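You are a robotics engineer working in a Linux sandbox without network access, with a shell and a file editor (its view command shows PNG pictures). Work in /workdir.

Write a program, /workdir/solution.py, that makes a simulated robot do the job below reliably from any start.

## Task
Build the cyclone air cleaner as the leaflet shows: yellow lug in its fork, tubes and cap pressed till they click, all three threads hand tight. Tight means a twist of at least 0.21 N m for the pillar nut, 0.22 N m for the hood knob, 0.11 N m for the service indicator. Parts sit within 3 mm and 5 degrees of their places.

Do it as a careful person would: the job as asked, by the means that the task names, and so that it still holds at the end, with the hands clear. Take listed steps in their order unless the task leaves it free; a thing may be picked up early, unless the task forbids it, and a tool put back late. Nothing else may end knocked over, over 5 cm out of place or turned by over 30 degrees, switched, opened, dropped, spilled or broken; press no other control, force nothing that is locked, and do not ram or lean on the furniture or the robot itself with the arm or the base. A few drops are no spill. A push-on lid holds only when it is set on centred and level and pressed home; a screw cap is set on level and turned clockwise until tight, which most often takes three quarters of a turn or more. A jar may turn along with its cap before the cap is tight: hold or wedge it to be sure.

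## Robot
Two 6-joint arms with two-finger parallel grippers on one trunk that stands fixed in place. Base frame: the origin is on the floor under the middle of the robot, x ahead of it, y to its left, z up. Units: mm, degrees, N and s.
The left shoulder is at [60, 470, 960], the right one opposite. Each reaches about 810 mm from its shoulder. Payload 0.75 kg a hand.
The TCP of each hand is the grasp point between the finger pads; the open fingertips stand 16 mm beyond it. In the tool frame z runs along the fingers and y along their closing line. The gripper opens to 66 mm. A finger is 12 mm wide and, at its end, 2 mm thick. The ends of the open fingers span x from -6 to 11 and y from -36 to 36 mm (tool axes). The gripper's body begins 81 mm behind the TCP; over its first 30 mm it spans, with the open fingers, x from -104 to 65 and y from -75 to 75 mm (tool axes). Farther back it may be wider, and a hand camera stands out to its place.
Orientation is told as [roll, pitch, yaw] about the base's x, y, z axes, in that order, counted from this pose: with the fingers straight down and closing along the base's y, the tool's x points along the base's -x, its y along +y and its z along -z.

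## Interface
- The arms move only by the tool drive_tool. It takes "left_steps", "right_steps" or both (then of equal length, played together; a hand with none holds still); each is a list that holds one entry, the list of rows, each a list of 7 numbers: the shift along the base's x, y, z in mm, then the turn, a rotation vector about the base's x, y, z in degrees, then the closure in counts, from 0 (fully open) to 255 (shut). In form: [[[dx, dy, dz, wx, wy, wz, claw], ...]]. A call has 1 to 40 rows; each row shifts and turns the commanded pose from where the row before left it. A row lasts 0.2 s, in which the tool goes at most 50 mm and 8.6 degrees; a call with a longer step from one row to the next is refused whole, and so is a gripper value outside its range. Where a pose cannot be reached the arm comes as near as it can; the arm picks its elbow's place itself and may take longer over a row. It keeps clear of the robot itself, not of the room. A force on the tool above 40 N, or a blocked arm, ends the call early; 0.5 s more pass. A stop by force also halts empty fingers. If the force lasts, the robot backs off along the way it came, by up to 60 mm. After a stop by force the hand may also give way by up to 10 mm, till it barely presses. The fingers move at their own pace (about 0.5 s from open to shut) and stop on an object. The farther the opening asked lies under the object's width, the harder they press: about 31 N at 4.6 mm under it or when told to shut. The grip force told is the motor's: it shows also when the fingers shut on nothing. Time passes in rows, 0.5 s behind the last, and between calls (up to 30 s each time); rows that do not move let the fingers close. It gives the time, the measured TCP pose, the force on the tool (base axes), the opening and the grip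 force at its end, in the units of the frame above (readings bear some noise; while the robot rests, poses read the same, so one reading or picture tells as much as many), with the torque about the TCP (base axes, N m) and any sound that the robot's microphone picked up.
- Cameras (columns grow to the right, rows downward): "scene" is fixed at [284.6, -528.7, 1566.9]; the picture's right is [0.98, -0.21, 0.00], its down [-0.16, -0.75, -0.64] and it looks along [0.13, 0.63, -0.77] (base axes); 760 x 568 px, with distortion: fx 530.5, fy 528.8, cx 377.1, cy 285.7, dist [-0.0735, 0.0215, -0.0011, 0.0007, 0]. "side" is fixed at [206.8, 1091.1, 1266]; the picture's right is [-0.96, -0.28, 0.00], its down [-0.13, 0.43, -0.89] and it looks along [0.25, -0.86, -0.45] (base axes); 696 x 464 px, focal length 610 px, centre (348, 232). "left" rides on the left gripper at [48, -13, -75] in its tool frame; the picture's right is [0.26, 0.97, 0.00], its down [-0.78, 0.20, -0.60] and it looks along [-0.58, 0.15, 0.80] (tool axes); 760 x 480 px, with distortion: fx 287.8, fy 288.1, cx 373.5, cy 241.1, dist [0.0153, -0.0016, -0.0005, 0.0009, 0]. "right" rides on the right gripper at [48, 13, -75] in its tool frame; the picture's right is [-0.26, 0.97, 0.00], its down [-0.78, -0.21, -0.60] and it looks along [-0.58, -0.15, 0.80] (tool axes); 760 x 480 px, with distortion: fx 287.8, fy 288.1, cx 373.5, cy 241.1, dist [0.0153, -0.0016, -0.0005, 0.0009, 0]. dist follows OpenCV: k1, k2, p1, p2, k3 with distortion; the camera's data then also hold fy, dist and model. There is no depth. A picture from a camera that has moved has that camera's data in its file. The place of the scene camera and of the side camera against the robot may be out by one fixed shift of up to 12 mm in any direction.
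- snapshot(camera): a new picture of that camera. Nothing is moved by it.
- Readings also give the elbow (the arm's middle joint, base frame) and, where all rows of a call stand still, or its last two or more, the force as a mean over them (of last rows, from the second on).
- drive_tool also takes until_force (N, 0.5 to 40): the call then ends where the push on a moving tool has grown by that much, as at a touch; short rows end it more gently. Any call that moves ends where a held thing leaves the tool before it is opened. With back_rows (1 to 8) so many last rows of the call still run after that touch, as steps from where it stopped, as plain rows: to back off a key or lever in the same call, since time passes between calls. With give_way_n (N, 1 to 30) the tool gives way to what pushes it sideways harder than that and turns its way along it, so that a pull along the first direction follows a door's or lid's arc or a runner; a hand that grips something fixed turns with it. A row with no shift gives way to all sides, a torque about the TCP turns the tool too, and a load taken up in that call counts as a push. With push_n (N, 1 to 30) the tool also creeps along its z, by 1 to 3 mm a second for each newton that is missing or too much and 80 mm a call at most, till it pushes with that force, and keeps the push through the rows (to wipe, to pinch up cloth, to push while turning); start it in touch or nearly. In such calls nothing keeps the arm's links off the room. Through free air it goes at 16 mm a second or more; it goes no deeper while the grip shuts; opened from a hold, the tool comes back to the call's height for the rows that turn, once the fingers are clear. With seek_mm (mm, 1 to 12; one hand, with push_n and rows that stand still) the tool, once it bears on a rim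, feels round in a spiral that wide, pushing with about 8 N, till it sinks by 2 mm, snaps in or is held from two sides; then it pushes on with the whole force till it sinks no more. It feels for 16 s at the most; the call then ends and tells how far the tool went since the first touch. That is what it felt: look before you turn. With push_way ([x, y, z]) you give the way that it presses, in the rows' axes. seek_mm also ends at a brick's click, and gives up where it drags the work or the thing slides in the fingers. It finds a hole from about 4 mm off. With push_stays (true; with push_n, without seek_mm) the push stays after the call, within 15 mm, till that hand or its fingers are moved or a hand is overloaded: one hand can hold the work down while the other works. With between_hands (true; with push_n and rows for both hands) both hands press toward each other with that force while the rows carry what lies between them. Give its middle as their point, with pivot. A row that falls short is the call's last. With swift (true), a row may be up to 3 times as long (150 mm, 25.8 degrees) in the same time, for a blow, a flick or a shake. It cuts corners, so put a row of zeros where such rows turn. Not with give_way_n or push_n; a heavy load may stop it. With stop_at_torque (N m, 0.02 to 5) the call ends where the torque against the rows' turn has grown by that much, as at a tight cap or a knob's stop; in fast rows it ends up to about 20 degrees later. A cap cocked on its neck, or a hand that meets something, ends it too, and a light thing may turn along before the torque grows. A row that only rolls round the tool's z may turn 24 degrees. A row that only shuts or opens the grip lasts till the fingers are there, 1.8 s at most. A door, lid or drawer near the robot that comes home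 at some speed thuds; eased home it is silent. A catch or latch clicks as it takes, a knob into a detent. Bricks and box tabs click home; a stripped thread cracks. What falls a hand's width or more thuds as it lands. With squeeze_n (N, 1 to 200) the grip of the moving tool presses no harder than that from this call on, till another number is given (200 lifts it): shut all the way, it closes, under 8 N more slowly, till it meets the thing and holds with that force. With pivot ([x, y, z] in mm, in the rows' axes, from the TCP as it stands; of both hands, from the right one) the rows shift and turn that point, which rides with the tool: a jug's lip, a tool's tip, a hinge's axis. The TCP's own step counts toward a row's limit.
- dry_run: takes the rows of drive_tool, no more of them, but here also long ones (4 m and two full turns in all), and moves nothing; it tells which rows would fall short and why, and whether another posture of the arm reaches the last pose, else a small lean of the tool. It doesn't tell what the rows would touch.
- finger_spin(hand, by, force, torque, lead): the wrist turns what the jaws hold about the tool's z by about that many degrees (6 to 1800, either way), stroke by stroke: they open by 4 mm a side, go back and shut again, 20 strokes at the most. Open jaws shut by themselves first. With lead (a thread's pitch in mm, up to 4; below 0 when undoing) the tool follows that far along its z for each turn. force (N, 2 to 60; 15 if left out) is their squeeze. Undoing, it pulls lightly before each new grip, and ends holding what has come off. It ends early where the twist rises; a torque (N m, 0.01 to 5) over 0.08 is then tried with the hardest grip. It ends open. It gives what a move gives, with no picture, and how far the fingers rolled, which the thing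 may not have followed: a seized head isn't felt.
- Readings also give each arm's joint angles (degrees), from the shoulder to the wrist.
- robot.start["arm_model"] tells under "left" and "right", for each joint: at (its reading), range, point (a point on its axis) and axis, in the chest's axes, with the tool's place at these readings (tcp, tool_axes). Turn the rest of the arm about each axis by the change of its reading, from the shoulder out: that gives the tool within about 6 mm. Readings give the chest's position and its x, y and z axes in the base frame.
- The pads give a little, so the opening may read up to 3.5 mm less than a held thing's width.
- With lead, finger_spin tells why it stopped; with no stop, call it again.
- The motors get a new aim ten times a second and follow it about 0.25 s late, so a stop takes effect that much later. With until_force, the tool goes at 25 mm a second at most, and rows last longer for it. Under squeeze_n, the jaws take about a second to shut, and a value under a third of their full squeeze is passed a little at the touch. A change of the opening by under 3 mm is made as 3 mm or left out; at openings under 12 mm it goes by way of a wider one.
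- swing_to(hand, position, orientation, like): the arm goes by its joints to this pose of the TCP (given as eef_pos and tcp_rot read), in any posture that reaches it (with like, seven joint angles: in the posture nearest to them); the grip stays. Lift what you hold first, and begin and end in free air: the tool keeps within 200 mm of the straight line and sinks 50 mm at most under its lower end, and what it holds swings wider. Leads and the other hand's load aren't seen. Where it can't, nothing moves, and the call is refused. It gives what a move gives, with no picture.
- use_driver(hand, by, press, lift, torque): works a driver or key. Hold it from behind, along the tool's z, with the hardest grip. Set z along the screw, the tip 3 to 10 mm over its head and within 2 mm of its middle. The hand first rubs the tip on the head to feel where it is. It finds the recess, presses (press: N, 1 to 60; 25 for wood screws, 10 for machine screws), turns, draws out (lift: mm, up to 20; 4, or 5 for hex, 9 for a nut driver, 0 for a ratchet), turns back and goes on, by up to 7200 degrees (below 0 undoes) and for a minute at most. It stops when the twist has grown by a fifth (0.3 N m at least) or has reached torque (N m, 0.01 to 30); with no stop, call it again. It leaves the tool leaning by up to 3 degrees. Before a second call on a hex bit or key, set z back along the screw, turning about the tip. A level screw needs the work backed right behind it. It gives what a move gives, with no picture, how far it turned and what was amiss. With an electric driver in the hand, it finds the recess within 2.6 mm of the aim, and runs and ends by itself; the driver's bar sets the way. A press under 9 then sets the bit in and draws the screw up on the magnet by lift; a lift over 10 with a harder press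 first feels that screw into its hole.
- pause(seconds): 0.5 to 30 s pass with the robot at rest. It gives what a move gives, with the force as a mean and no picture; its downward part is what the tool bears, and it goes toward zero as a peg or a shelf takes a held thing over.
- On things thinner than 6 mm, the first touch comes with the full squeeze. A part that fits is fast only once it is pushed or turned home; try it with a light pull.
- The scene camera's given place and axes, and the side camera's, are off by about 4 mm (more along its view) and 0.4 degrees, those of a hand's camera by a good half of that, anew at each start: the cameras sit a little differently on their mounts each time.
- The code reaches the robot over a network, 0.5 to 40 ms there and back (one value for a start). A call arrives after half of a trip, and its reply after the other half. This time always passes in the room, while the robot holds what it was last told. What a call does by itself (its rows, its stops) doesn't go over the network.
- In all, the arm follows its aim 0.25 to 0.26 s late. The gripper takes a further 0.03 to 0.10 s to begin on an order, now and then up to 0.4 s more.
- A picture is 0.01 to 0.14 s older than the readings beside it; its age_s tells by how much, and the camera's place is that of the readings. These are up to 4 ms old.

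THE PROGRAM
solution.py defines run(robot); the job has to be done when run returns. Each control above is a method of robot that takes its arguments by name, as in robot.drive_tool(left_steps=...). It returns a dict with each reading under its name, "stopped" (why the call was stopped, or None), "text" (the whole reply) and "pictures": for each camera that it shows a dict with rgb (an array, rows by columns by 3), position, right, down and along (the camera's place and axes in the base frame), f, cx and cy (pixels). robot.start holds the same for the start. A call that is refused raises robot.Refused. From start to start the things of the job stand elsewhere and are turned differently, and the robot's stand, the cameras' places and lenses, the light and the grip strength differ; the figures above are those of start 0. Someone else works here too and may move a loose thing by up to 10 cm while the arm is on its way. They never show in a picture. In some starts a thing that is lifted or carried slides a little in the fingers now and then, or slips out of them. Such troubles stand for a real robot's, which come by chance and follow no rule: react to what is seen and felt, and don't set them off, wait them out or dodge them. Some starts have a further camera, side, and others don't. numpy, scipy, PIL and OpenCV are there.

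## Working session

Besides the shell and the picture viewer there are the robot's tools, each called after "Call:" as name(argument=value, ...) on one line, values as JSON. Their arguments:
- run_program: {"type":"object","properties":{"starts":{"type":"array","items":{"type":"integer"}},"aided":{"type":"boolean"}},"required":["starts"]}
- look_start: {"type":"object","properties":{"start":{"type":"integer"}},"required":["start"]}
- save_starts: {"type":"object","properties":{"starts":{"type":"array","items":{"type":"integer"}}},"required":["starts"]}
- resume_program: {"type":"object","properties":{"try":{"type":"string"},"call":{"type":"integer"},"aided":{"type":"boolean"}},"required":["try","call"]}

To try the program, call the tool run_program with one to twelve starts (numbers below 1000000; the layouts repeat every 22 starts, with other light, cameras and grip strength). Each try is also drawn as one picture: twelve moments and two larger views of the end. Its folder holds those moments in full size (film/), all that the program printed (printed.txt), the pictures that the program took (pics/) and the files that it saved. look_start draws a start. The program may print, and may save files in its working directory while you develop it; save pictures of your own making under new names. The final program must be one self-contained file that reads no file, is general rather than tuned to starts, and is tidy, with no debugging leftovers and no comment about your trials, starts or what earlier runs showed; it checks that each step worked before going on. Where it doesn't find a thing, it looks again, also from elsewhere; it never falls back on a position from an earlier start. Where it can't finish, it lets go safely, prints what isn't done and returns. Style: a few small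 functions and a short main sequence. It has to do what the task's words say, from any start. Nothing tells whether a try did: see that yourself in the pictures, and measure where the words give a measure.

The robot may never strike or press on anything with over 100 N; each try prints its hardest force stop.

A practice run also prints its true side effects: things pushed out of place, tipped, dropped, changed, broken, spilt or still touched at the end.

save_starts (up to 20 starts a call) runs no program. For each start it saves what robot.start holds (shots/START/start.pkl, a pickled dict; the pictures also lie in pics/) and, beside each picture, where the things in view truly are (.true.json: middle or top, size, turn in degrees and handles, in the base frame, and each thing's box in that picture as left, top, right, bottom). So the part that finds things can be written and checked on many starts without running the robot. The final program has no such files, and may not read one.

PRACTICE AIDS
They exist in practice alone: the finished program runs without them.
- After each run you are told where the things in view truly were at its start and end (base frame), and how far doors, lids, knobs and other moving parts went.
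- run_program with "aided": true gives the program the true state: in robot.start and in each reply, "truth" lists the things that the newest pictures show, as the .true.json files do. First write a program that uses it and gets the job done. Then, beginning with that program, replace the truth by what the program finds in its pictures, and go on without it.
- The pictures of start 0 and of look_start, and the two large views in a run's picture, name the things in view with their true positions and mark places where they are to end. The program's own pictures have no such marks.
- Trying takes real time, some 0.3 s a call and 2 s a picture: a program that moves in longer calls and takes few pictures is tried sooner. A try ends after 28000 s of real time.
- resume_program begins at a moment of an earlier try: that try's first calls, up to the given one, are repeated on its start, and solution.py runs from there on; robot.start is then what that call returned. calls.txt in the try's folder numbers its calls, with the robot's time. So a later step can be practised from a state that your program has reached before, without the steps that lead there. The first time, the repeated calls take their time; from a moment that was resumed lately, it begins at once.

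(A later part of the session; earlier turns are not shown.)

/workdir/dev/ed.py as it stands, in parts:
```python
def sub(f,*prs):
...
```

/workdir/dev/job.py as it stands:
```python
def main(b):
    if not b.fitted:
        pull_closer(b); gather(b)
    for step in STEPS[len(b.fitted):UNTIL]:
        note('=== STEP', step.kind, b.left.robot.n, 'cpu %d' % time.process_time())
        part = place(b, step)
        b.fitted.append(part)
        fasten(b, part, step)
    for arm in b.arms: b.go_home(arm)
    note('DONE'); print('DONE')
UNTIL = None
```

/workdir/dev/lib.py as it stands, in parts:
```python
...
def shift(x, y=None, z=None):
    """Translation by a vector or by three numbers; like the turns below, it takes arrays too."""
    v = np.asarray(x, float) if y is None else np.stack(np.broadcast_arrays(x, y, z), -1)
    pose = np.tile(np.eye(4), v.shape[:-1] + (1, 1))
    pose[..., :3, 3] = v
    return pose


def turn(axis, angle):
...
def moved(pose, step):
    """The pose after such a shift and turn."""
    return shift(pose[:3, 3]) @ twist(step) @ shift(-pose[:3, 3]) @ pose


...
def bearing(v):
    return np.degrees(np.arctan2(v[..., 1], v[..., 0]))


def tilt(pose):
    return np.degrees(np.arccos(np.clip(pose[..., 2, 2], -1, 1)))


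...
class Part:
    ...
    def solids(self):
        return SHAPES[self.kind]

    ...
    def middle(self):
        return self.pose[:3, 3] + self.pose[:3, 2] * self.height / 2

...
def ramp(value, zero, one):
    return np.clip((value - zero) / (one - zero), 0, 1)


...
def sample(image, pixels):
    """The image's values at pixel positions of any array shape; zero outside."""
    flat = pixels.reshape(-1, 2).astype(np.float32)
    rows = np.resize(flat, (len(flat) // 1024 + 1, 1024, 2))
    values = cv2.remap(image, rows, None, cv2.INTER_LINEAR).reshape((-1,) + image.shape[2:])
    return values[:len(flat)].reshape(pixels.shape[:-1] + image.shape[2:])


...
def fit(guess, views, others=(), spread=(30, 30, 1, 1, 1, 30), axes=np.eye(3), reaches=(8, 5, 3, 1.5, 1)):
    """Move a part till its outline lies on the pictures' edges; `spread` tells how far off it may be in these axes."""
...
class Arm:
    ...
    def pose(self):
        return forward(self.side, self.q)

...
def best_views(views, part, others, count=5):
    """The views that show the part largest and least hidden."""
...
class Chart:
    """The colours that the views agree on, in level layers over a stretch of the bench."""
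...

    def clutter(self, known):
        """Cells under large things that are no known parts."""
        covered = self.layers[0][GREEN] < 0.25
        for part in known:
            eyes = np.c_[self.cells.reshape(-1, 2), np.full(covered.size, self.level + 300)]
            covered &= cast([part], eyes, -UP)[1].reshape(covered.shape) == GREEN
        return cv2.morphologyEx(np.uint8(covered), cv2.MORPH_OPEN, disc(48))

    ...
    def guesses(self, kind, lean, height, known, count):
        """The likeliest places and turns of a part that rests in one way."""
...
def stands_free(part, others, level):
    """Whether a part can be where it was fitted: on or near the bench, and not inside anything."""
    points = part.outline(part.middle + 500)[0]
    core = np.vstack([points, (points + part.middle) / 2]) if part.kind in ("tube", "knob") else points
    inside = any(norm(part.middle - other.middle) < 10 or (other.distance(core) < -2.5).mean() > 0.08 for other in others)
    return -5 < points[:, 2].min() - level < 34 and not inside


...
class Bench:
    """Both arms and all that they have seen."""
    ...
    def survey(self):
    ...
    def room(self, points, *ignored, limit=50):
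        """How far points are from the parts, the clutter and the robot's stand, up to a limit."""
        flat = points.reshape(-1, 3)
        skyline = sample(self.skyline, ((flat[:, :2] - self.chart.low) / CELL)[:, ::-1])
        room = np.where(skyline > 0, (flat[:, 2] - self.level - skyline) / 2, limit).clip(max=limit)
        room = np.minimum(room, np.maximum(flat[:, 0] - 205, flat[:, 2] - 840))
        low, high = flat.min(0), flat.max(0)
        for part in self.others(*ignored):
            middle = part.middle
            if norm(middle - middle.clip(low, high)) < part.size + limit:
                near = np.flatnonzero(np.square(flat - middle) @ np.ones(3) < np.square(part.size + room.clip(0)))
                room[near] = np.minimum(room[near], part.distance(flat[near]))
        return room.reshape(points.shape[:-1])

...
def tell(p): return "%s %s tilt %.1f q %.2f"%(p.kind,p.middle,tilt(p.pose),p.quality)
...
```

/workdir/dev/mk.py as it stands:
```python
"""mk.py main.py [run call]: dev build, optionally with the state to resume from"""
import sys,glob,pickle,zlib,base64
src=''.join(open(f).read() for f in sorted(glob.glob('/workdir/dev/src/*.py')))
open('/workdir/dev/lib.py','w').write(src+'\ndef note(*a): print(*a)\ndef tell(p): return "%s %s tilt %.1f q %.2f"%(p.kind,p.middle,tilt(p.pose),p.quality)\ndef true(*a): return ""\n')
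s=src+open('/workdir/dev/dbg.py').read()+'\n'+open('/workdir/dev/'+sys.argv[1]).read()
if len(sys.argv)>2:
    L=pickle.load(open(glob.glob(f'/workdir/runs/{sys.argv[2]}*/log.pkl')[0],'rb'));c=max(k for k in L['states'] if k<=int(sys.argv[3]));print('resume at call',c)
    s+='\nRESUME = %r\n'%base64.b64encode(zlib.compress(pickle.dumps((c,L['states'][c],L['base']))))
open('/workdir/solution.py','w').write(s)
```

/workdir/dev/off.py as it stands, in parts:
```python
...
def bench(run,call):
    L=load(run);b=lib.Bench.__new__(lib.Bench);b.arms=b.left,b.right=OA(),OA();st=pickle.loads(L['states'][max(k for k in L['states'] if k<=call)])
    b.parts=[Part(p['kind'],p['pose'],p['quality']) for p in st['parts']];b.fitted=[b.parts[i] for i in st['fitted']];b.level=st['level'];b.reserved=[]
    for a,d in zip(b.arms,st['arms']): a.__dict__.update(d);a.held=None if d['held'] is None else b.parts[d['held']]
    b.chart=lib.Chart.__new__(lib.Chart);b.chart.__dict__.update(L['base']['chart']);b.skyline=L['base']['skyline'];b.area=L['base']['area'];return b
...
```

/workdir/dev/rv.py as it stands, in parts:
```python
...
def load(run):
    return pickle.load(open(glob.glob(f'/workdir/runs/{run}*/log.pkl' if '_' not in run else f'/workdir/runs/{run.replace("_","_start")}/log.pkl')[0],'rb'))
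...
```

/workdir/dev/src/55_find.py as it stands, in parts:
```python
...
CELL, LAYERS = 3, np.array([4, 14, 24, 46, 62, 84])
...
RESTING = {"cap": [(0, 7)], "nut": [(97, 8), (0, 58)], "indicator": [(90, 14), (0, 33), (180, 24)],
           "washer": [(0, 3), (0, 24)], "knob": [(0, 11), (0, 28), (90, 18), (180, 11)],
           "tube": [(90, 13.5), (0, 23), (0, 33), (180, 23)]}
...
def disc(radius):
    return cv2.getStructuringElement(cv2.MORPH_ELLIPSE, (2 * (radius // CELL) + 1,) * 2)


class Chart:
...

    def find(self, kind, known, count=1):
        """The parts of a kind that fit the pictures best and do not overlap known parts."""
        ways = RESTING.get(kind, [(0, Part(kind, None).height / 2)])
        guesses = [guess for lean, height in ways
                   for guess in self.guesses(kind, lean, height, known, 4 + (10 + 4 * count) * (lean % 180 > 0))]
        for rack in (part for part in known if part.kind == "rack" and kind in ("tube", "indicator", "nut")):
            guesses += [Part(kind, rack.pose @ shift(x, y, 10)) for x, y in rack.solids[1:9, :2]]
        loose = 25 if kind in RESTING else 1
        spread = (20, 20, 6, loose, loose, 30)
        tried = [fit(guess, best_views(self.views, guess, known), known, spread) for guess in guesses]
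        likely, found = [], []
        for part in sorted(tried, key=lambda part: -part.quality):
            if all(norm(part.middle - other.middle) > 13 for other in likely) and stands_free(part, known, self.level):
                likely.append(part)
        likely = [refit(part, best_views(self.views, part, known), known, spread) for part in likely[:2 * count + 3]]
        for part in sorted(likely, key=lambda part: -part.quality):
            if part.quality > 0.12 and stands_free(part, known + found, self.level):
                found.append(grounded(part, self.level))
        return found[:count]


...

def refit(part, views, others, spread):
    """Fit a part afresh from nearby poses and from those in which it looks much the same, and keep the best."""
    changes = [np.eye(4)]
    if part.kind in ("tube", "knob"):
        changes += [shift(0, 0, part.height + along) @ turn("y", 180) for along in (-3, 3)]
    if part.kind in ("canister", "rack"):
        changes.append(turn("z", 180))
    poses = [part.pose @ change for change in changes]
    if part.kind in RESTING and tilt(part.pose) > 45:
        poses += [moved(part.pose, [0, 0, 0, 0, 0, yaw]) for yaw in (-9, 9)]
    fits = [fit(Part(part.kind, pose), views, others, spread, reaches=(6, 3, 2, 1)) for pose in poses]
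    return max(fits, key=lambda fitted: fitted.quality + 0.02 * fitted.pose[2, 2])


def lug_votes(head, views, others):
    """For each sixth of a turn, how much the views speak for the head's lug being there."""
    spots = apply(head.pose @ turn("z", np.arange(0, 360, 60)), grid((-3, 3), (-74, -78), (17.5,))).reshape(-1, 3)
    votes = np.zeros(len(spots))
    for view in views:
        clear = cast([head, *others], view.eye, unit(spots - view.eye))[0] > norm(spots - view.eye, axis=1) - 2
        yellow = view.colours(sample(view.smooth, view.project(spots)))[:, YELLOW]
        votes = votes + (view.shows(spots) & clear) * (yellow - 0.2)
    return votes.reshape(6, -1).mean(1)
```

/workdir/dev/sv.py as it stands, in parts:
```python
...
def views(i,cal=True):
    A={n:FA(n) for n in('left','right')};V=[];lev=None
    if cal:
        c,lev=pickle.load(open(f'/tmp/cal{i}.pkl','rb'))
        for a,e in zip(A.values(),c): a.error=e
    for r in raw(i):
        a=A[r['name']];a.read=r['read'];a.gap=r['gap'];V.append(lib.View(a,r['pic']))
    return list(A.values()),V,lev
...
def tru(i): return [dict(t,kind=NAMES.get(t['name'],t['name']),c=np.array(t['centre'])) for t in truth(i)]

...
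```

```bash
cd /workdir/dev; cat tr.sh; ls ../runs | tail -5; ./tr.sh 035_0 170 | sed -n '/STEP nut/,/STEP tube/p' | cut -c1-200 | head -60
```

```text
#!/bin/bash
# tr.sh run : the trace without routine calls
grep -v '^   #.*gap [0-9.]* *$' /workdir/runs/${1/_/_start}${3-*}/trace.txt | grep -v ' view \|squeeze_n.: [0-9]*} $' | sed 's/  */ /g; s/\[ /[/g; s/\.0\b//g; s/TRUE canister.*//' | cut -c1-${2:-260}
034_start0
035_start0
035_start1
035_start2
035_start8
=== STEP nut 464 cpu 106
FETCH nut [622.9 -176.5 748.9] tilt 98.1 yaw 121.1 q 0.50 cost inf lean 0
PARK nut [622.9 -176.5 748.9] tilt 98.1 yaw 121.1 q 0.50 right cost 15 lean 105 skew 0 ends 0 [389.5 -39.8 770. ] tilt 97
 hover q 0.53 [-0.8 0. -0.9] TRUE nut [621, -179, 751] yaw -130 tilt 97
 gap 28.8 grasp off [0.1 -0.9 -0.4 0.3 -0. 0. ]
in hand q 0.52 0.54 [-0.3 0.2 0.6 0.1 -0.6 0.2] [-0.4 0.2 0.9 0.1 -0.9 0.3] nut [415. 6.1 789.6] tilt 97 yaw -65.8 q 0.52 TRUE nut [414, 4, 792] yaw -27 tilt 96
 down [-0.7 -0. 3.7 -0. 0. 0.1] [-3.5 -4.7 8.5]
FETCH nut [415.3 6.2 767.2] tilt 97 yaw -64.7 q 0.50 cost inf lean 0
PARK nut [415.3 6.2 767.2] tilt 97 yaw -64.7 q 0.50 left cost 8.3 lean 60 skew 0 ends 0 [416. 10.2 755.5] tilt 0
 hover q 0.45 [0.4 0.9 -0.5] TRUE nut [414, 5, 768] yaw -26 tilt 97
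 gap 29.1 grasp off [1.2 0.8 -0.8 -0.2 0. 0.1]
in hand q 0.30 0.32 [0.3 0.2 -0.2 0. 0.1 -0. ] [0.7 0.2 -0.4 0.1 1.1 -0.1] nut [415.9 8.5 853.9] tilt 1.1 yaw 10.3 q 0.30 TRUE nut [415, 7, 855] yaw -103 tilt 1
 down [0.6 -1.8 1.2 -0.2 -0.2 -0. ] [-1.8 4.8 3.7]
FETCH nut [416.4 8.5 810.2] tilt 0.3 yaw 10 q 0.50 cost 1 lean 0
 hover q 0.43 [2. 2. -0.2] TRUE nut [418, 9, 811] yaw -102 tilt 0
 gap 28.8 grasp off [-1.2 -0.7 -0.3 0.1 -0.1 -0.1]
in hand q 0.44 0.46 [-0.1 0.4 -0.2 -0.1 -0.7 -0. ] [0.1 0.4 -0.9 -0.2 -1.3 -0. ] nut [520.6 284.9 939.6] tilt 1.1 yaw 71.5 q 0.44 TRUE nut [520, 284, 941] yaw -42 tilt 2
 follow canister q 0.50 [0.1 -0.2 0.1]
 lowered [-0.4 -1.6 0.7 0. -0. -0.6] wanted -2 [-0.9 0. 8.2] 29.1
 catch 0.2 [0.1 -0.2 -9.8]
 follow canister q 0.54 [0.4 0.2 -0. ]
SEATED? nut [520. 284.8 894.5] tilt 0 yaw 51.5 q 0.37 [0.5 0.3 -1.5 0. 0. -0. ] TRUE nut [519, 282, 897] yaw 80 tilt 0
 follow nut q 0.38 [-0.3 -0.9 -0. ]
 stroke 2 4 3 4 2 1 2 6 6 6 2 4 6 [7.6 -2.3 11.4] 28.8 TRUE nut [519, 282, 897] yaw 80 tilt 0
 follow nut q 0.37 [-0. -0.4 0. ]
 stroke 6 4 2 4 2 2 3 5 2 4 10 8 2 [0.2 0.4 2.9] 28.8 TRUE nut [519, 282, 896] yaw 126 tilt 0
 follow nut q 0.42 [-1.1 0.4 -0. ]
 stroke 6 5 5 3 4 5 7 8 2 2 1 2 -1 [1.7 -0.2 0.8] 28.8 TRUE nut [518, 282, 895] yaw 175 tilt 0
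 follow nut q 0.29 [-2.2 0.9 -0. ]
 stroke 4 5 5 3 3 3 2 7 5 1 3 5 2 [4.2 -0.5 7.9] 28.8 TRUE nut [516, 283, 894] yaw -136 tilt 0
 follow nut q 0.38 [0.1 -0.3 0. ]
 stroke 5 4 4 2 3 4 3 4 3 4 2 0 5 [5.3 -1.9 12.1] 28.8 TRUE nut [516, 283, 893] yaw -86 tilt 0
 follow nut q 0.39 [-0.3 0.2 0. ]
 stroke 3 5 5 6 8 4 4 -1 2 5 2 0 6 [6.7 -3.8 8.8] 28.8 TRUE nut [516, 283, 892] yaw -35 tilt 0
 follow nut q 0.36 [-1. 0.3 0. ]
 stroke 6 3 6 28 40 30 [-0.4 -1.3 0.7] 28.8 TRUE nut [515, 283, 891] yaw 13 tilt 0
 follow nut q 0.30 [-0.4 -0.3 0. ]
 stroke 2 7 6 4 8 4 8 40 43 47 [9.6 -3.8 13.1] 29.4 TRUE nut [514, 283, 890] yaw -73 tilt 0
 follow nut q 0.29 [-1.5 0.5 0. ]
 stroke 32 36 37 [-1.6 -1.9 -0.1] 29.1 TRUE nut [513, 283, 890] yaw -179 tilt 0
 follow nut q 0.26 [-2.5 1.6 0. ]
 stroke 2 9 17 23 27 [0. -1.3 10.8] 29.1 TRUE nut [510, 285, 890] yaw 168 tilt 0
 follow nut q 0.36 [-0.6 0. 0. ]
 stroke 11 8 13 20 28 28 [-4.1 -0.3 4.2] 28.8 TRUE nut [510, 285, 890] yaw 115 tilt 0
 follow nut q 0.24 [-0.6 0.2 0. ]
 stroke 51 18 10 30 [-7. 0.9 7.5] 29.1 TRUE nut [508, 286, 890] yaw 114 tilt 0
 follow nut q 0.33 [0.4 0.9 0. ]
 stroke 23 17 17 [-5. -1.4 4.2] 28.8 TRUE nut [510, 286, 890] yaw 113 tilt 0
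=== STEP head 784 cpu 113
FETCH head [651.3 534.4 783.5] tilt 0 yaw -96.5 q 0.60 cost 1.1 lean 10
 hover q 0.46 [-0.3 0.2 0.3] TRUE head [647, 532, 786] yaw -97 tilt 0
 gap 25.4 grasp off [-0.8 0.1 -1.5 -0.1 -0.1 -0.2]
#798 swing_to REFUSED it found no way there; nothing moved
refused [-9.4 49.5 43.4 9.2 78.6 122.6] [25.8 25.4 30.5 -9.6 115.8 -58.9]
in hand q 0.51 0.53 [0.3 0.5 0.9 0. -0. 0. ] [0.3 0.5 1.1 0. 0. 0.1] head [508.9 288. 1025.6] tilt 0.9 yaw 51.5 q 0.51 TRUE head [511, 282, 1028] yaw 49 tilt 1
 follow canister q 0.00 [0. 0. 0.]
 lowered [-1.4 5.1 6.6 0.6 0.5 1.1] wanted 4 [-7.5 3.9 13. ] 24.5
in hand q 0.44 0.48 [-3.4 0.1 -0.8 0. -2.9 -0. ] [-3.6 0.1 -1. 0. -3.2 -0. ] head [507.7 291.3 870.6] tilt 2.1 yaw 52.4 q 0.44 TRUE head [509, 285, 873] yaw 35 tilt 2
 lowered [-0.8 5. 6.4 0.7 0.2 0.2] wanted 5 [-13.1 8.1 6.9] 23.6
in hand q 0.42 0.48 [-3.3 0.4 -1. -0.3 -2.9 -0.1] [-3.6 0.5 -1.2 -0.4 -3.2 -0.1] head [509.4 290.9 875. ] tilt 2.2 yaw 54.3 q 0.48 TRUE head [511, 285, 878] yaw 37 tilt 2
```

```bash
cd /workdir/dev; diff <(sed -n '/def find/,/^def stands_free/p' src_old1/55_find.py) <(sed -n '/def find/,/^def stands_free/p' src/55_find.py); sed -n '/def survey/,/def find_lug/p' src_old1/60_bench.py; cat t_find.py par.sh off.py
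```

```text
5c5
<                    for guess in self.guesses(kind, lean, height, known, 4 + 4 * count * (lean % 180 > 0))]
---
>                    for guess in self.guesses(kind, lean, height, known, 4 + (10 + 4 * count) * (lean % 180 > 0))]
11,19c11,28
<         for spare, improve in ((3, True), (0, False)):
<             found = []
<             for part in sorted(tried, key=lambda part: -part.quality):
<                 if len(found) < count + spare and part.quality > 0.12 and stands_free(part, known + found, self.level):
<                     found.append(part)
<             self.rest = [p for p in tried if p not in found and stands_free(p, known + found, self.level)]  # DEV
<             if improve:
<                 tried = [refit(part, best_views(self.views, part, known), known, spread) for part in found]
<         return found
---
>         likely, found = [], []
>         for part in sorted(tried, key=lambda part: -part.quality):
>             if all(norm(part.middle - other.middle) > 13 for other in likely) and stands_free(part, known, self.level):
>                 likely.append(part)
>         likely = [refit(part, best_views(self.views, part, known), known, spread) for part in likely[:2 * count + 3]]
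>         for part in sorted(likely, key=lambda part: -part.quality):
>             if part.quality > 0.12 and stands_free(part, known + found, self.level):
>                 found.append(grounded(part, self.level))
>         return found[:count]
> 
> 
> def grounded(part, level):
>     """The part, lifted or lowered onto the bench or the rack if it was fitted only a little off them."""
>     lowest = part.outline(part.middle + 500)[0][:, 2].min() - level
>     for deck in (0, 18):
>         if abs(lowest - deck) < 3.5:
>             part.pose = shift(0, 0, deck - lowest) @ part.pose
>     return part
    def survey(self):
        views = self.tour()
        pairs, corners = matches(views), CORNERS
        self.level = calibrate(self.arms, views, pairs)
        self.chart = Chart(views, self.level, *corners)
        for kind in SHAPES:
            if kind == "cap":
                self.level = sharpen(self.arms, views, pairs, self.parts, self.level)
                self.chart = Chart(views, self.level, *corners)
            self.parts += self.chart.find(kind, self.parts, 6 if kind == "tube" else 1)
        behind = np.maximum.accumulate(cv2.erode(self.chart.bench, disc(12)), 0)
        depth = CELL * cv2.distanceTransform(self.chart.clutter(self.parts) * behind, cv2.DIST_L2, 3)
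        self.skyline = np.where(depth > 0, np.minimum(6 + 2.2 * depth, 290), 0)
        self.find_lug(views)

    def find_lug(self, views):
from off import *
import time
LOG=[];lib.note=lambda *a:LOG.append(a)
for i in map(int,sys.argv[1:]):
    A,V,_=views(i,False);T=tru(i);t0=time.time();b=lib.Bench.__new__(lib.Bench);b.arms=b.left,b.right=A;b.parts=[];b.fitted=[];b.tour=lambda:V;b.search=lambda p:print('search',p.kind);b.look_at=lambda *a:[]
    lib.matches=lambda V:pickle.load(open(f'/tmp/m{i}.pkl','rb'));b.survey();K=b.parts;lev=b.level
    mid=lambda p:apply(p.pose,[0,{'head':-5,'canister':-3}.get(p.kind,0),p.height/2])[0]
    P=np.array([mid(p) for p in K[1:]]);Q=np.array([min([t['c'] for t in T if t['kind']==p.kind],key=lambda c:norm(c-p.middle)) for p in K[1:]]);g=norm(P-Q,axis=1)<25
    R=lib.Rotation.align_vectors(P[g]-P[g].mean(0),Q[g]-Q[g].mean(0))[0];E=norm(R.apply(Q-Q[g].mean(0))+P[g].mean(0)-P,axis=1);txt=''
    for k in lib.SHAPES:
        f=[p for p in K if p.kind==k]
        e=[E[K.index(p)-1]*(k!='rack')+sum(abs(lib.wrap(bearing(p.pose[:3,0])-t['yaw']))/2 for t in T if t['kind']==k and k in('head','canister')) for p in f]
        txt+=' %s %d%s'%(k[:3],min([p.quality for p in f]or[0])*100,' ERR%d'%max(e or[99]) if max(e or[99])>3 else '')
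    print(i,'%.0fs lev %.1f'%(time.time()-t0,lev),'rms %.1f'%np.sqrt(np.mean(E[g]**2)),txt,len(K),'lug %.1f'%np.diff(np.sort(LOG[-1][1]))[-1],flush=True)
    pickle.dump([(p.kind,p.pose,p.quality) for p in K],open(f'/tmp/parts{i}.pkl','wb'));pickle.dump(([a.error for a in A],lev),open(f'/tmp/cal{i}.pkl','wb'))
    pickle.dump(([(p.kind,p.pose,p.quality) for p in K],lev,{k:v for k,v in b.chart.__dict__.items() if k in('level','low','cells','bare','bench')},b.skyline,[a.error for a in A]),open(f'cache/{i}.pkl','wb'))
#!/bin/bash
# par.sh script.py : run over the 22 layouts on two cores
export OMP_NUM_THREADS=1 OPENBLAS_NUM_THREADS=1; cd /workdir/dev
python $1 $(seq 0 10) > /tmp/o1 2>&1 & python $1 $(seq 11 21) > /tmp/o2 2>&1; wait; cat /tmp/o1 /tmp/o2
"""offline robot: swings are perfect"""
from rv import *
class OA(lib.Arm):
    quiet=False
    def __init__(s,n='left'):
        s.name=n;s.side=1 if n=='right' else -1;s.error=np.zeros(12);s.gain=np.ones(3);s.held=None;s.grasp=None;s.gap=66;s.load=0
        s.home=lib.inverse(s.side,lib.outward(s.side,(270,-520*s.side,1080)))[0];s.read=s.home
    def swing(s,q):
        if not s.quiet: print('swing',s.name,q,lib.forward(s.side,q)[:3,3])
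        s.read=q-s.offset
def bench(run,call):
    L=load(run);b=lib.Bench.__new__(lib.Bench);b.arms=b.left,b.right=OA(),OA();st=pickle.loads(L['states'][max(k for k in L['states'] if k<=call)])
    b.parts=[Part(p['kind'],p['pose'],p['quality']) for p in st['parts']];b.fitted=[b.parts[i] for i in st['fitted']];b.level=st['level'];b.reserved=[]
    for a,d in zip(b.arms,st['arms']): a.__dict__.update(d);a.held=None if d['held'] is None else b.parts[d['held']]
    b.chart=lib.Chart.__new__(lib.Chart);b.chart.__dict__.update(L['base']['chart']);b.skyline=L['base']['skyline'];b.area=L['base']['area'];return b
def cached(i):
    P,lev,ch,sky,E=pickle.load(open(f'/workdir/dev/cache/{i}.pkl','rb'));b=lib.Bench.__new__(lib.Bench);b.arms=b.left,b.right=OA('left'),OA('right')
    b.parts=[Part(*p) for p in P];b.fitted=[];b.reserved=[];b.level=lev;b.chart=lib.Chart.__new__(lib.Chart);b.chart.__dict__.update(ch);b.skyline=sky
    for p in b.parts: lib.grounded(p,lev)
    b.chart.clutter=lambda k:np.uint8(sky>0);b.map_out()
    return b
```

```bash
cd /workdir/dev; export OMP_NUM_THREADS=1 OPENBLAS_NUM_THREADS=1; cat rv.py | head -60; cat t3.py; cat > t_dbg.py <<'E'
from off import *
import time
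lib.note=lambda *a:None
for arg in sys.argv[1:]:
    i,K=arg.split(':');i=int(i)
    A,V,_=views(i,False);T=tru(i);b=lib.Bench.__new__(lib.Bench);b.arms=b.left,b.right=A;b.parts=[];b.fitted=[];b.tour=lambda:V;b.search=lambda p:print('search',p.kind);b.look_at=lambda *a:[]
    lib.matches=lambda V:pickle.load(open(f'/tmp/m{i}.pkl','rb'))
    err=lambda p:min(norm(t['c']-p.middle) for t in T if t['kind']==p.kind)
    rf,sf=lib.refit,lib.stands_free
    def refit(p,*a):
        r=rf(p,*a)
        if p.kind==K: print(' refit',lib.tell(p),'%.0f'%err(p),'->',lib.tell(r),'%.0f'%err(r))
        return r
    def stands(p,o,l):
        r=sf(p,o,l)
        if p.kind==K and not r and err(p)<14 and p.quality>0.28: print(' notfree',lib.tell(p),'%.0f'%err(p),[x.kind for x in o if not sf(p,[x],l)][:3],len(o))
        return r
    lib.refit,lib.stands_free=refit,stands
    b.survey();lib.refit,lib.stands_free=rf,sf
    for p in b.parts:
        if p.kind==K:print(i,lib.tell(p),'%.0f'%err(p))
    print([(t['c'],t['tilt']) for t in T if t['kind']==K])
E
python mk.py job.py; (python t_dbg.py 1:tube > /tmp/d1 2>&1 & python t_dbg.py 11:nut > /tmp/d2 2>&1; wait); cat /tmp/d1 /tmp/d2
```

```text
"""rv.py run n[:kind[:half]] ... : show logged views (whole, or zoomed on a part with its believed outline)"""
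from sv import *
def load(run):
    return pickle.load(open(glob.glob(f'/workdir/runs/{run}*/log.pkl' if '_' not in run else f'/workdir/runs/{run.replace("_","_start")}/log.pkl')[0],'rb'))
def get(L,n):
    r=L['views'][n];a=FA(r['name']);a.read=r['read'];a.gap=r['gap'];a.error=r['error']
    st=r['state'] or next(x['state'] for x in L['views'] if x['state']);st=pickle.loads(st);d=st['arms'][r['name']=='right'];a.gain=d['gain'];a.error=d['error']
    v=lib.View(a,dict(r['pic'],rgb=cv2.imdecode(r['pic']['rgb'],1)));P=[Part(p['kind'],p['pose'],p['quality']) for p in st['parts']]
    v.held=None
    if d['held'] is not None: v.held=P[d['held']];v.held.pose=v.tool@d['grasp']
    v.truth=r['truth'];v.level=st['level'];return v,P
if __name__=='__main__':
    L=load(sys.argv[1]);ims=[]
    for a in sys.argv[2:]:
        n,*k=a.split(':');v,P=get(L,int(n))
        if not k: ims.append(lab(v.rgb.copy(),a));continue
        p=min([p for p in P if p.kind.startswith(k[0].rstrip('-'))],key=lambda p:norm(p.middle-apply(v.tool,[0,0,30])[0]));h=float(k[1]) if k[1:] else p.size*1.5
        ims.append(lab(zoom(v,p.middle,h) if k[0].endswith('-') else show(p,v,[o for o in P if o is not p],h),a))
    if any(i.shape!=ims[0].shape for i in ims): ims=[cv2.resize(i,(570,360)) if i.shape[1]>500 else cv2.copyMakeBorder(cv2.resize(i,(360,360)),0,0,0,210,0) for i in ims]
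    sheet(ims,min(len(ims),2 if ims[0].shape[1]>500 else 3))
from sv import *
ims=[]
for a in sys.argv[1:]:
    i,k=a.split(':');i=int(i);k=[n for n in lib.SHAPES if n.startswith(k)][0]
    A,V,lev=views(i);T=tru(i);K=[Part(*p) for p in pickle.load(open(f'/tmp/parts{i}.pkl','rb'))]
    s=np.median([p.middle-[t for t in T if t['kind']==p.kind][0]['c'] for p in K if p.kind in('hood','cap','washer','safety element')],0)
    F=[p for p in K if p.kind==k];TT=[t for t in T if t['kind']==k]
    p=max(F,key=lambda p:min(norm(p.middle-s-t['c']) for t in TT));t=max(TT,key=lambda t:min(norm(p.middle-s-t['c']) for p in F))
    O=[o for o in K if o is not p];ims.append(lab(show(p,lib.best_views(V,p,O)[0],O,p.size*1.6,250),a+' %.2f z%.0f t%.0f'%(p.quality,p.middle[2]-lev,tilt(p.pose))))
    g=lib.placed(k,t['c']+s);ims+=[zoom(v,g.middle,g.size*1.6,250) for v in lib.best_views(V,g,O)[:2]]
sheet(ims,6)
 refit tube [644.48  90.52 752.03] tilt 87.5 q 0.50 2 -> tube [644.49  90.52 752.03] tilt 87.6 q 0.51 2
 refit tube [ 432.27 -298.5   751.77] tilt 92.0 q 0.46 2 -> tube [ 432.29 -298.52  751.75] tilt 92.0 q 0.46 2
 refit tube [501.13 -38.16 751.52] tilt 92.2 q 0.46 2 -> tube [501.13 -38.17 751.54] tilt 92.2 q 0.46 2
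 refit tube [ 333.14 -275.79  752.08] tilt 87.1 q 0.43 2 -> tube [ 333.15 -275.8   752.11] tilt 87.2 q 0.43 2
 refit tube [321.45 -84.2  752.92] tilt 94.1 q 0.40 2 -> tube [321.44 -84.21 752.97] tilt 94.1 q 0.40 2
 refit tube [774.66 357.95 750.63] tilt 83.6 q 0.34 296 -> tube [775.43 357.94 749.57] tilt 83.6 q 0.36 296
 refit tube [320.73 -12.43 753.24] tilt 90.6 q 0.32 3 -> tube [320.66 -12.31 753.18] tilt 91.0 q 0.35 3
 refit tube [780.7  368.1  760.49] tilt 11.5 q 0.27 308 -> tube [781.95 368.52 759.15] tilt 26.9 q 0.32 309
 refit tube [384.92   7.42 769.97] tilt 2.1 q 0.21 70 -> tube [385.12   7.61 769.78] tilt 3.2 q 0.21 70
 refit tube [ 429.53 -306.27  764.41] tilt 10.9 q 0.18 15 -> tube [ 429.73 -305.77  763.2 ] tilt 13.2 q 0.19 14
 refit tube [382.08 -42.52 769.35] tilt 11.4 q 0.17 72 -> tube [382.01 -42.71 769.45] tilt 11.1 q 0.17 72
 refit tube [327.8  -18.85 771.94] tilt 5.4 q 0.17 23 -> tube [327.86 -18.82 771.96] tilt 5.3 q 0.17 23
 refit tube [443.24 -44.24 773.34] tilt 9.4 q 0.16 62 -> tube [441.82 -43.79 773.34] tilt 11.7 q 0.15 63
 refit tube [383.36 -97.37 771.96] tilt 5.4 q 0.14 66 -> tube [383.63 -98.19 773.1 ] tilt 7.6 q 0.14 67
 refit tube [441.69 -96.49 772.05] tilt 11.4 q 0.14 86 -> tube [440.84 -97.15 770.36] tilt 10.8 q 0.15 87
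1 tube [644.49  90.52 752.67] tilt 87.6 q 0.51 2
1 tube [ 432.29 -298.52  753.  ] tilt 92.0 q 0.46 2
1 tube [501.13 -38.17 753.09] tilt 92.2 q 0.46 1
1 tube [ 333.15 -275.8   752.72] tilt 87.2 q 0.43 2
1 tube [321.44 -84.21 753.81] tilt 94.1 q 0.40 3
1 tube [775.43 357.94 749.57] tilt 83.6 q 0.36 296
[(array([320., -10., 752.]), 90), (array([322., -82., 752.]), 90), (array([ 333., -274.,  753.]), 90), (array([ 432., -297.,  753.]), 90), (array([501., -37., 753.]), 90), (array([645.,  92., 753.]), 90)]
 refit nut [568.99 236.47 750.5 ] tilt 96.2 q 0.23 439 -> nut [569.77 227.27 749.98] tilt 96.5 q 0.20 430
 refit nut [628.79 199.37 751.22] tilt 96.4 q 0.19 425 -> nut [619.16 198.98 754.13] tilt 96.2 q 0.20 421
 refit nut [ 454.12 -225.9   799.83] tilt 0.8 q 0.19 65 -> nut [ 454.14 -225.95  799.88] tilt 0.8 q 0.19 65
 refit nut [604.27 196.04 758.89] tilt 86.3 q 0.17 412 -> nut [612.63 194.94 763.08] tilt 82.4 q 0.16 415
 refit nut [813.57 547.07 801.77] tilt 4.8 q 0.16 820 -> nut [813.22 547.99 802.27] tilt 5.6 q 0.16 821
search nut
11 nut [619.16 198.98 752.46] tilt 96.2 q 0.20 421
[(array([ 447., -185.,  750.]), 97)]
```

```bash
cd /workdir/dev; export OMP_NUM_THREADS=1 OPENBLAS_NUM_THREADS=1; cat > t_dbg2.py <<'E'
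from off import *
i=11
A,V,lev=views(i);T=tru(i);K=[Part(*p) for p in pickle.load(open(f'/tmp/parts{i}.pkl','rb'))]
ch=lib.Chart(V,lev,*lib.CORNERS)
t=[t for t in T if t['kind']=='nut'][0]['c']
for known in (K[:7],[p for p in K if p.kind!='nut']):
    print([p.kind[:3] for p in known])
    for g in ch.guesses('nut',97,8,known,18):
        if norm(g.middle-t)<60:
            f=lib.fit(g,lib.best_views(V,g,known),known,(20,20,6,25,25,30));print(g.middle,bearing(g.pose[:3,2]),lib.tell(f),bearing(f.pose[:3,2]),lib.stands_free(f,known,lev))
E
python t_dbg2.py; python t3.py 1:tube 3:tube 7:tube 11:nut
```

```text
['rac', 'can', 'hea', 'mai', 'hoo', 'saf', 'cap']
[ 444.   -182.    749.39] 105.00000000000001 nut [ 449.06 -183.06  749.81] tilt 98.9 q 0.33 97.46220062993655 True
[ 408.   -215.    749.39] 165.0 nut [ 415.34 -209.05  734.94] tilt 110.5 q 0.19 162.14259117689824 False
[ 417.   -203.    749.39] 150.0 nut [ 419.03 -214.03  736.73] tilt 120.6 q 0.24 158.0326161552825 False
[ 429.   -185.    749.39] 119.99999999999999 nut [ 439.55 -185.81  749.52] tilt 100.0 q 0.25 110.25257454874419 False
[ 498.   -215.    749.39] 14.999999999999998 nut [ 495.79 -214.51  751.17] tilt 100.3 q 0.13 18.303212473111024 True
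['rac', 'can', 'hea', 'mai', 'hoo', 'saf', 'cap', 'ind', 'was', 'kno', 'tub', 'tub', 'tub', 'tub', 'tub', 'tub']
[ 444.   -182.    749.39] 105.00000000000001 nut [ 449.06 -183.06  749.81] tilt 98.9 q 0.33 97.46220062993655 True
[ 408.   -215.    749.39] 165.0 nut [ 415.34 -209.05  734.94] tilt 110.5 q 0.19 162.14259117689824 False
[ 417.   -203.    749.39] 150.0 nut [ 419.03 -214.03  736.73] tilt 120.6 q 0.24 158.0326161552825 False
[ 429.   -185.    749.39] 119.99999999999999 nut [ 439.55 -185.81  749.52] tilt 100.0 q 0.25 110.25257454874419 False
[ 498.   -215.    749.39] 14.999999999999998 nut [ 493.1  -211.66  741.87] tilt 111.2 q 0.16 22.093234335330532 False
```

View /workdir/v/a.png

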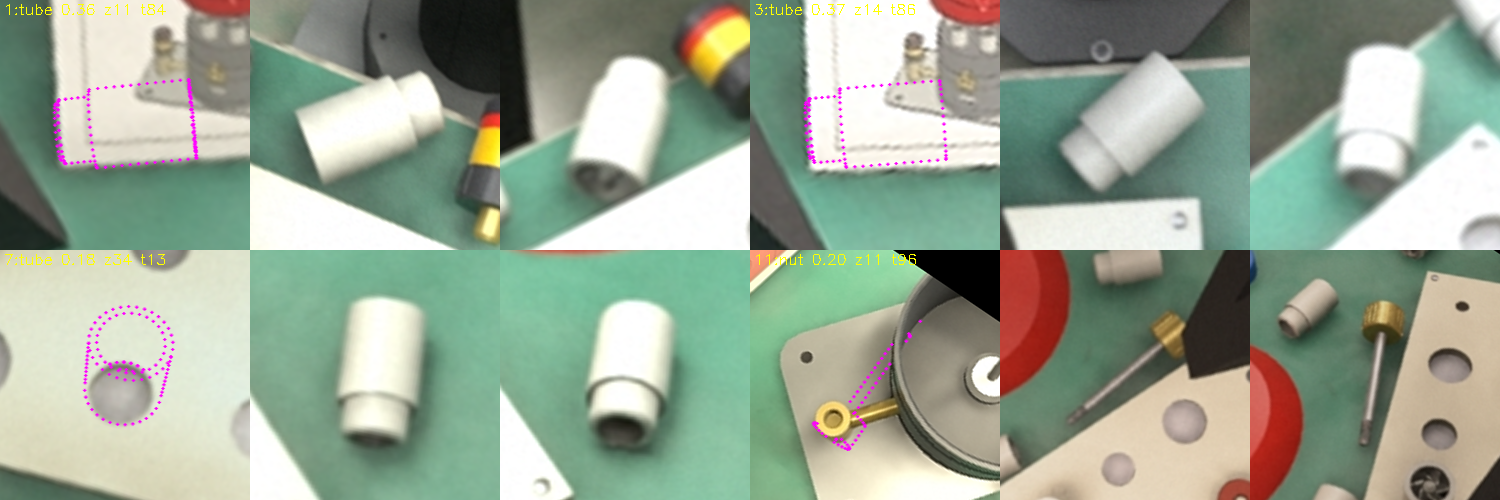

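```bash
cd /workdir/dev; export OMP_NUM_THREADS=1 OPENBLAS_NUM_THREADS=1; cat > t_dbg.py <<'E'
from off import *
import time
lib.note=lambda *a:None
for arg in sys.argv[1:]:
    i,K=arg.split(':');i=int(i)
    A,V,_=views(i,False);T=tru(i);b=lib.Bench.__new__(lib.Bench);b.arms=b.left,b.right=A;b.parts=[];b.fitted=[];b.tour=lambda:V;b.search=lambda p:print('search',p.kind);b.look_at=lambda *a:[]
    lib.matches=lambda V:pickle.load(open(f'/tmp/m{i}.pkl','rb'))
    near=lambda p:min((t['c'] for t in T if t['kind']==p.kind),key=lambda c:norm(c-p.middle))
    ft=lib.fit;L=[]
    def fit(g,v,o,*a,**k):
        r=ft(g,v,o,*a,**k)
        if g.kind==K and not k: L.append((tuple(near(g)),g.middle,bearing(g.pose[:3,2]),lib.tell(r),bearing(r.pose[:3,2]),lib.stands_free(r,o,b.level)))
        return r
    lib.fit=fit
    b.survey();lib.fit=ft
    for t in T:
        if t['kind']==K and min(norm(p.middle-t['c']) for p in b.parts if p.kind==K)>14:
            print('missed',t['c'],t['yaw'],'level',b.level)
            for l in L:
                if l[0]==tuple(t['c']) and norm(l[1]-t['c'])<50:print(*l[1:])
            c=((t['c'][:2]-b.chart.low)/3).astype(int);print('bench',b.chart.bench[*c],'clutter',b.chart.clutter([p for p in b.parts if list(lib.SHAPES).index(p.kind)<list(lib.SHAPES).index(K)])[*c])
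E
(python t_dbg.py 7:tube > /tmp/d1 2>&1 & python t_dbg.py 11:nut > /tmp/d2 2>&1; wait); cat /tmp/d1 /tmp/d2
```

```text
search tube
missed [ 522. -257.  752.] -40.0 level 742.5220439074593
[ 528.   -248.    756.02] 45.0 tube [ 528.49 -248.91  753.93] tilt 89.3 q 0.42 51.26287977813549 True
[ 528.   -248.    756.02] -120.00000000000001 tube [ 530.22 -246.79  754.27] tilt 102.1 q 0.47 -127.73742463140199 False
[ 531.   -242.    756.02] 180.0 tube [ 525.15 -244.95  765.52] tilt 66.5 q 0.24 -153.16101503645757 True
[ 537.   -236.    756.02] -120.00000000000001 tube [ 536.03 -239.35  753.71] tilt 88.8 q 0.31 -128.11547671075024 True
[ 477.   -260.    756.02] -90.00000000000001 tube [ 474.85 -258.8   755.11] tilt 104.0 q 0.30 -92.02859999879456 False
[ 477.   -260.    756.02] 90.0 tube [ 474.56 -260.85  755.55] tilt 78.8 q 0.37 93.44350712370776 False
[ 528.   -251.    765.52] 0.0 tube [ 530.34 -246.42  750.87] tilt 24.2 q 0.30 50.18461430640642 False
[ 522.   -254.    775.52] 0.0 tube [ 527.59 -249.66  762.21] tilt 17.2 q 0.24 56.19056108609685 False
bench 1 clutter 0
search nut
missed [ 447. -185.  750.] 38.0 level 741.3907663850024
[ 444.   -182.    749.39] 105.00000000000001 nut [ 442.25 -185.04  748.49] tilt 101.3 q 0.26 106.74949945633784 False
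[ 408.   -215.    749.39] 165.0 nut [ 416.86 -212.52  736.86] tilt 115.3 q 0.19 161.19349364359428 False
[ 417.   -203.    749.39] 150.0 nut [ 417.88 -213.35  738.97] tilt 117.0 q 0.19 158.06886373135475 False
[ 429.   -185.    749.39] 119.99999999999999 nut [ 439.91 -185.77  749.08] tilt 100.6 q 0.26 109.85279874955756 False
bench 1 clutter 0
```

```bash
cd /workdir/dev; export OMP_NUM_THREADS=1 OPENBLAS_NUM_THREADS=1; cat ed.py; cat > e1.py <<'E'
from ed import *
sub('55', ('    def find(self, kind, known, count=1):', 'def grounded(part, level):'), '''    def fits(self, guesses, known, reaches):
        """Fits from these guesses that can stand where they are, best first.

        It counts against a fit that it is tipped out of its guess, or that it lies at the edge of some clutter.
        """
        doubtful, fits = cv2.dilate(self.clutter(known) & cv2.erode(self.bench, disc(18)), disc(24)), []
        for guess in guesses:
            views = best_views(self.views, guess, known)
            for tipping in (0.1, 25) if guess.kind in RESTING else (1,):
                part = fit(guess, views, known, (20, 20, 6, tipping, tipping, 30), reaches=reaches)
                part.quality *= 1 - tipping / 300 - 0.3 * sample(doubtful, (part.middle[:2] - self.low)[::-1] / CELL)
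                if part.quality > 0.12 and stands_free(part, known, self.level):
                    fits.append(part)
        return sorted(fits, key=lambda part: -part.quality - 0.02 * part.pose[2, 2])

    def find(self, kind, known, count=1):
        """The parts of a kind that fit the pictures best and do not overlap known parts."""
        ways = RESTING.get(kind, [(0, Part(kind, None).height / 2)])
        guesses = [guess for lean, height in ways
                   for guess in self.guesses(kind, lean, height, known, 4 + (6 + 4 * count) * (lean % 180 > 0))]
        for rack in (part for part in known if part.kind == "rack" and kind in ("tube", "indicator", "nut")):
            guesses += [Part(kind, rack.pose @ shift(x, y, 10)) for x, y in rack.solids[1:9, :2]]
        likely, found = [], []
        for part in self.fits(guesses, known, (8, 5, 3, 1.5, 1)):
            if len(likely) < count + 4 and all(norm(part.middle - other.middle) > 20 for other in likely):
                likely.append(part)
        for part in self.fits([twin for part in likely for twin in look_alikes(part)], known, (6, 3, 2, 1)):
            if len(found) < count and stands_free(part, found, self.level):
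                found.append(grounded(part, self.level))
        return found


def grounded(part, level):''',
('def refit(part, views, others, spread):', 'def lug_votes('), '''def look_alikes(part):
    """A part in its pose, in nearby ones, and in those in which it looks much the same."""
    changes = [np.eye(4)]
    if part.kind in ("tube", "knob"):
        changes += [shift(0, 0, part.height + along) @ turn("y", 180) for along in (-3, 3)]
    if part.kind in ("canister", "rack"):
        changes.append(turn("z", 180))
    poses = [part.pose @ change for change in changes]
    if part.kind in RESTING and tilt(part.pose) > 45:
        poses += [moved(part.pose, [0, 0, 0, 0, 0, yaw]) for yaw in (-9, 9)]
    return [Part(part.kind, pose) for pose in poses]


def lug_votes(''')
E
python e1.py; sed -n '/def fits/,/^def stands_free/p' src/55_find.py | tail -22; grep -n "def lug_votes" -A2 src/55_find.py
```

```text
def sub(f,*prs):
    import glob
    f=(glob.glob('/workdir/dev/src/'+f+'*')+[f])[0];s=open(f).read()
    for a,b in zip(prs[::2],prs[1::2]):
        if isinstance(a,tuple):
            assert s.count(a[0])==1,(f,a[0],s.count(a[0]));i=s.index(a[0]);j=s.index(a[1],i) if a[1] else len(s);s=s[:i]+b+s[j:]
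        else:
            assert s.count(a)==1,(f,a,s.count(a));s=s.replace(a,b)
    open(f,'w').write(s)
        for rack in (part for part in known if part.kind == "rack" and kind in ("tube", "indicator", "nut")):
            guesses += [Part(kind, rack.pose @ shift(x, y, 10)) for x, y in rack.solids[1:9, :2]]
        likely, found = [], []
        for part in self.fits(guesses, known, (8, 5, 3, 1.5, 1)):
            if len(likely) < count + 4 and all(norm(part.middle - other.middle) > 20 for other in likely):
                likely.append(part)
        for part in self.fits([twin for part in likely for twin in look_alikes(part)], known, (6, 3, 2, 1)):
            if len(found) < count and stands_free(part, found, self.level):
                found.append(grounded(part, self.level))
        return found


def grounded(part, level):def grounded(part, level):
    """The part, lifted or lowered onto the bench or the rack if it was fitted only a little off them."""
    lowest = part.outline(part.middle + 500)[0][:, 2].min() - level
    for deck in (0, 18):
        if abs(lowest - deck) < 3.5:
            part.pose = shift(0, 0, deck - lowest) @ part.pose
    return part


def stands_free(part, others, level):
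154:def lug_votes(def lug_votes(head, views, others):
155-    """For each sixth of a turn, how much the views speak for the head's lug being there."""
156-    spots = apply(head.pose @ turn("z", np.arange(0, 360, 60)), grid((-3, 3), (-74, -78), (17.5,))).reshape(-1, 3)
```

```bash
cd /workdir/dev; export OMP_NUM_THREADS=1 OPENBLAS_NUM_THREADS=1; cat > e1.py <<'E'
from ed import *
sub('55','def grounded(part, level):def grounded(part, level):','def grounded(part, level):','def lug_votes(def lug_votes(','def lug_votes(',
'''                part.quality *= 1 - tipping / 300 - 0.3 * sample(doubtful, (part.middle[:2] - self.low)[::-1] / CELL)
''','''                tipped = min(abs(tilt(part.pose) - lean) for lean in (0, 90, 97, 180))
                part.quality *= 1 - 0.08 * ramp(tipped, 1, 5) - 0.3 * self.at(doubtful, part.middle)
''','that it is tipped out of its guess, or','that it is tipped, or',
'''    def clutter(self, known):''','''    def at(self, image, points):
        return sample(image, (points[..., 1::-1] - self.low[::-1]) / CELL)

    def clutter(self, known):''')
sub('60','sample(self.skyline, ((flat[:, :2] - self.chart.low) / CELL)[:, ::-1])','self.chart.at(self.skyline, flat)')
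E
python e1.py; python mk.py job.py; cp lib.py /tmp/lib_find.py; nohup ./par.sh t_find.py > /tmp/find.out 2>&1 &
cd /workdir/dev; ./tr.sh 035_0 170 | sed -n '/STEP head/,/STEP tube/p' | cut -c1-220 | sed -n '12,50p'; ./tr.sh 035_1 170 | sed -n '/STEP head/,/STEP tube/p'
```

```text
in hand q 0.42 0.48 [-3.3 0.4 -1. -0.3 -2.9 -0.1] [-3.6 0.5 -1.2 -0.4 -3.2 -0.1] head [509.4 290.9 875. ] tilt 2.2 yaw 54.3 q 0.48 TRUE head [511, 285, 878] yaw 37 tilt 2
 lowered [-0.4 3.2 6.6 0.5 0. 0.4] wanted 4 [-7.6 6.6 7.9] 23.6
in hand q 0.43 0.47 [-3.2 0.2 -1. -0.2 -2.8 -0.1] [-3.4 0.3 -1.2 -0.2 -3. -0.1] head [510.9 289.5 873.5] tilt 2 yaw 49.5 q 0.43 TRUE head [512, 283, 877] yaw 32 tilt 2
 lowered [2.8 2.8 6.3 0.1 -0.5 -0.2] wanted 1 [0.1 3.5 18. ] 23.6
in hand q 0.42 0.45 [-2.5 -0.1 -1. 0. -2.2 0. ] [-2.7 -0.1 -1.2 0. -2.6 0.1] head [510.5 289.6 874.7] tilt 2.2 yaw 56.5 q 0.42 TRUE head [512, 283, 878] yaw 39 tilt 3
 lowered [0.3 0.8 -0.6 0.3 -0. -0.5] wanted -4 [0.6 1.5 9.5] 23.6
 follow canister q 0.41 [-1.8 2.9 -4.5]
SEATED? head [509. 289.4 861.8] tilt 0.4 yaw 53.7 q 0.50 [1.1 -1.2 0.3 -0. 0.4 6.7] TRUE head [510, 283, 864] yaw 28 tilt 0
=== STEP tube 901 cpu 116
=== STEP head 682 cpu 114
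FETCH head [641.3 544.8 785.3] tilt 0 yaw -129 q 0.61 cost 0.3 lean 10
 hover q 0.64 [-0.5 -0.1 0.3] TRUE head [639, 549, 786] yaw -129 tilt 0
 gap 23.7 grasp off [3.2 -0.9 -1.9 0.2 0.4 0.1]
in hand q 0.24 0.49 [1.5 0.5 0.5 -0.1 0.1 0.2] [-1.3 0.3 4. 0.1 -0.4 0.1] head [508.8 334.6 1011.3] tilt 0.4 yaw -93.5 q 0.49 TRUE head [505, 337, 1012] yaw -96 tilt 0
 follow canister q 0.00 [0. 0. 0.]
 lowered [-0.4 0.1 78.6 0.1 -0.1 -0.1] wanted 76 [-4.1 1.3 8.7] 23.7
in hand q 0.52 0.53 [0.2 0.1 -0.1 -0. 0.1 0. ] [0.2 0.1 -0.1 0. 0.2 0.2] head [504.8 334.2 947.8] tilt 0.3 yaw -93.6 q 0.52 TRUE head [501, 337, 949] yaw -96 tilt 0
 lowered [-1. 1.3 -0.1 0.2 0.3 -0.2] wanted -3 [-7.9 1.8 12. ] 23.7
 follow canister q 0.45 [-1.9 1.2 -0.4]
SEATED? head [504.3 335. 862.4] tilt 0.1 yaw -93.4 q 0.65 [0.8 -0.1 -0.9 0.1 -0.1 0.5] TRUE head [501, 337, 864] yaw -93 tilt 0
=== STEP tube 748 cpu 115
```

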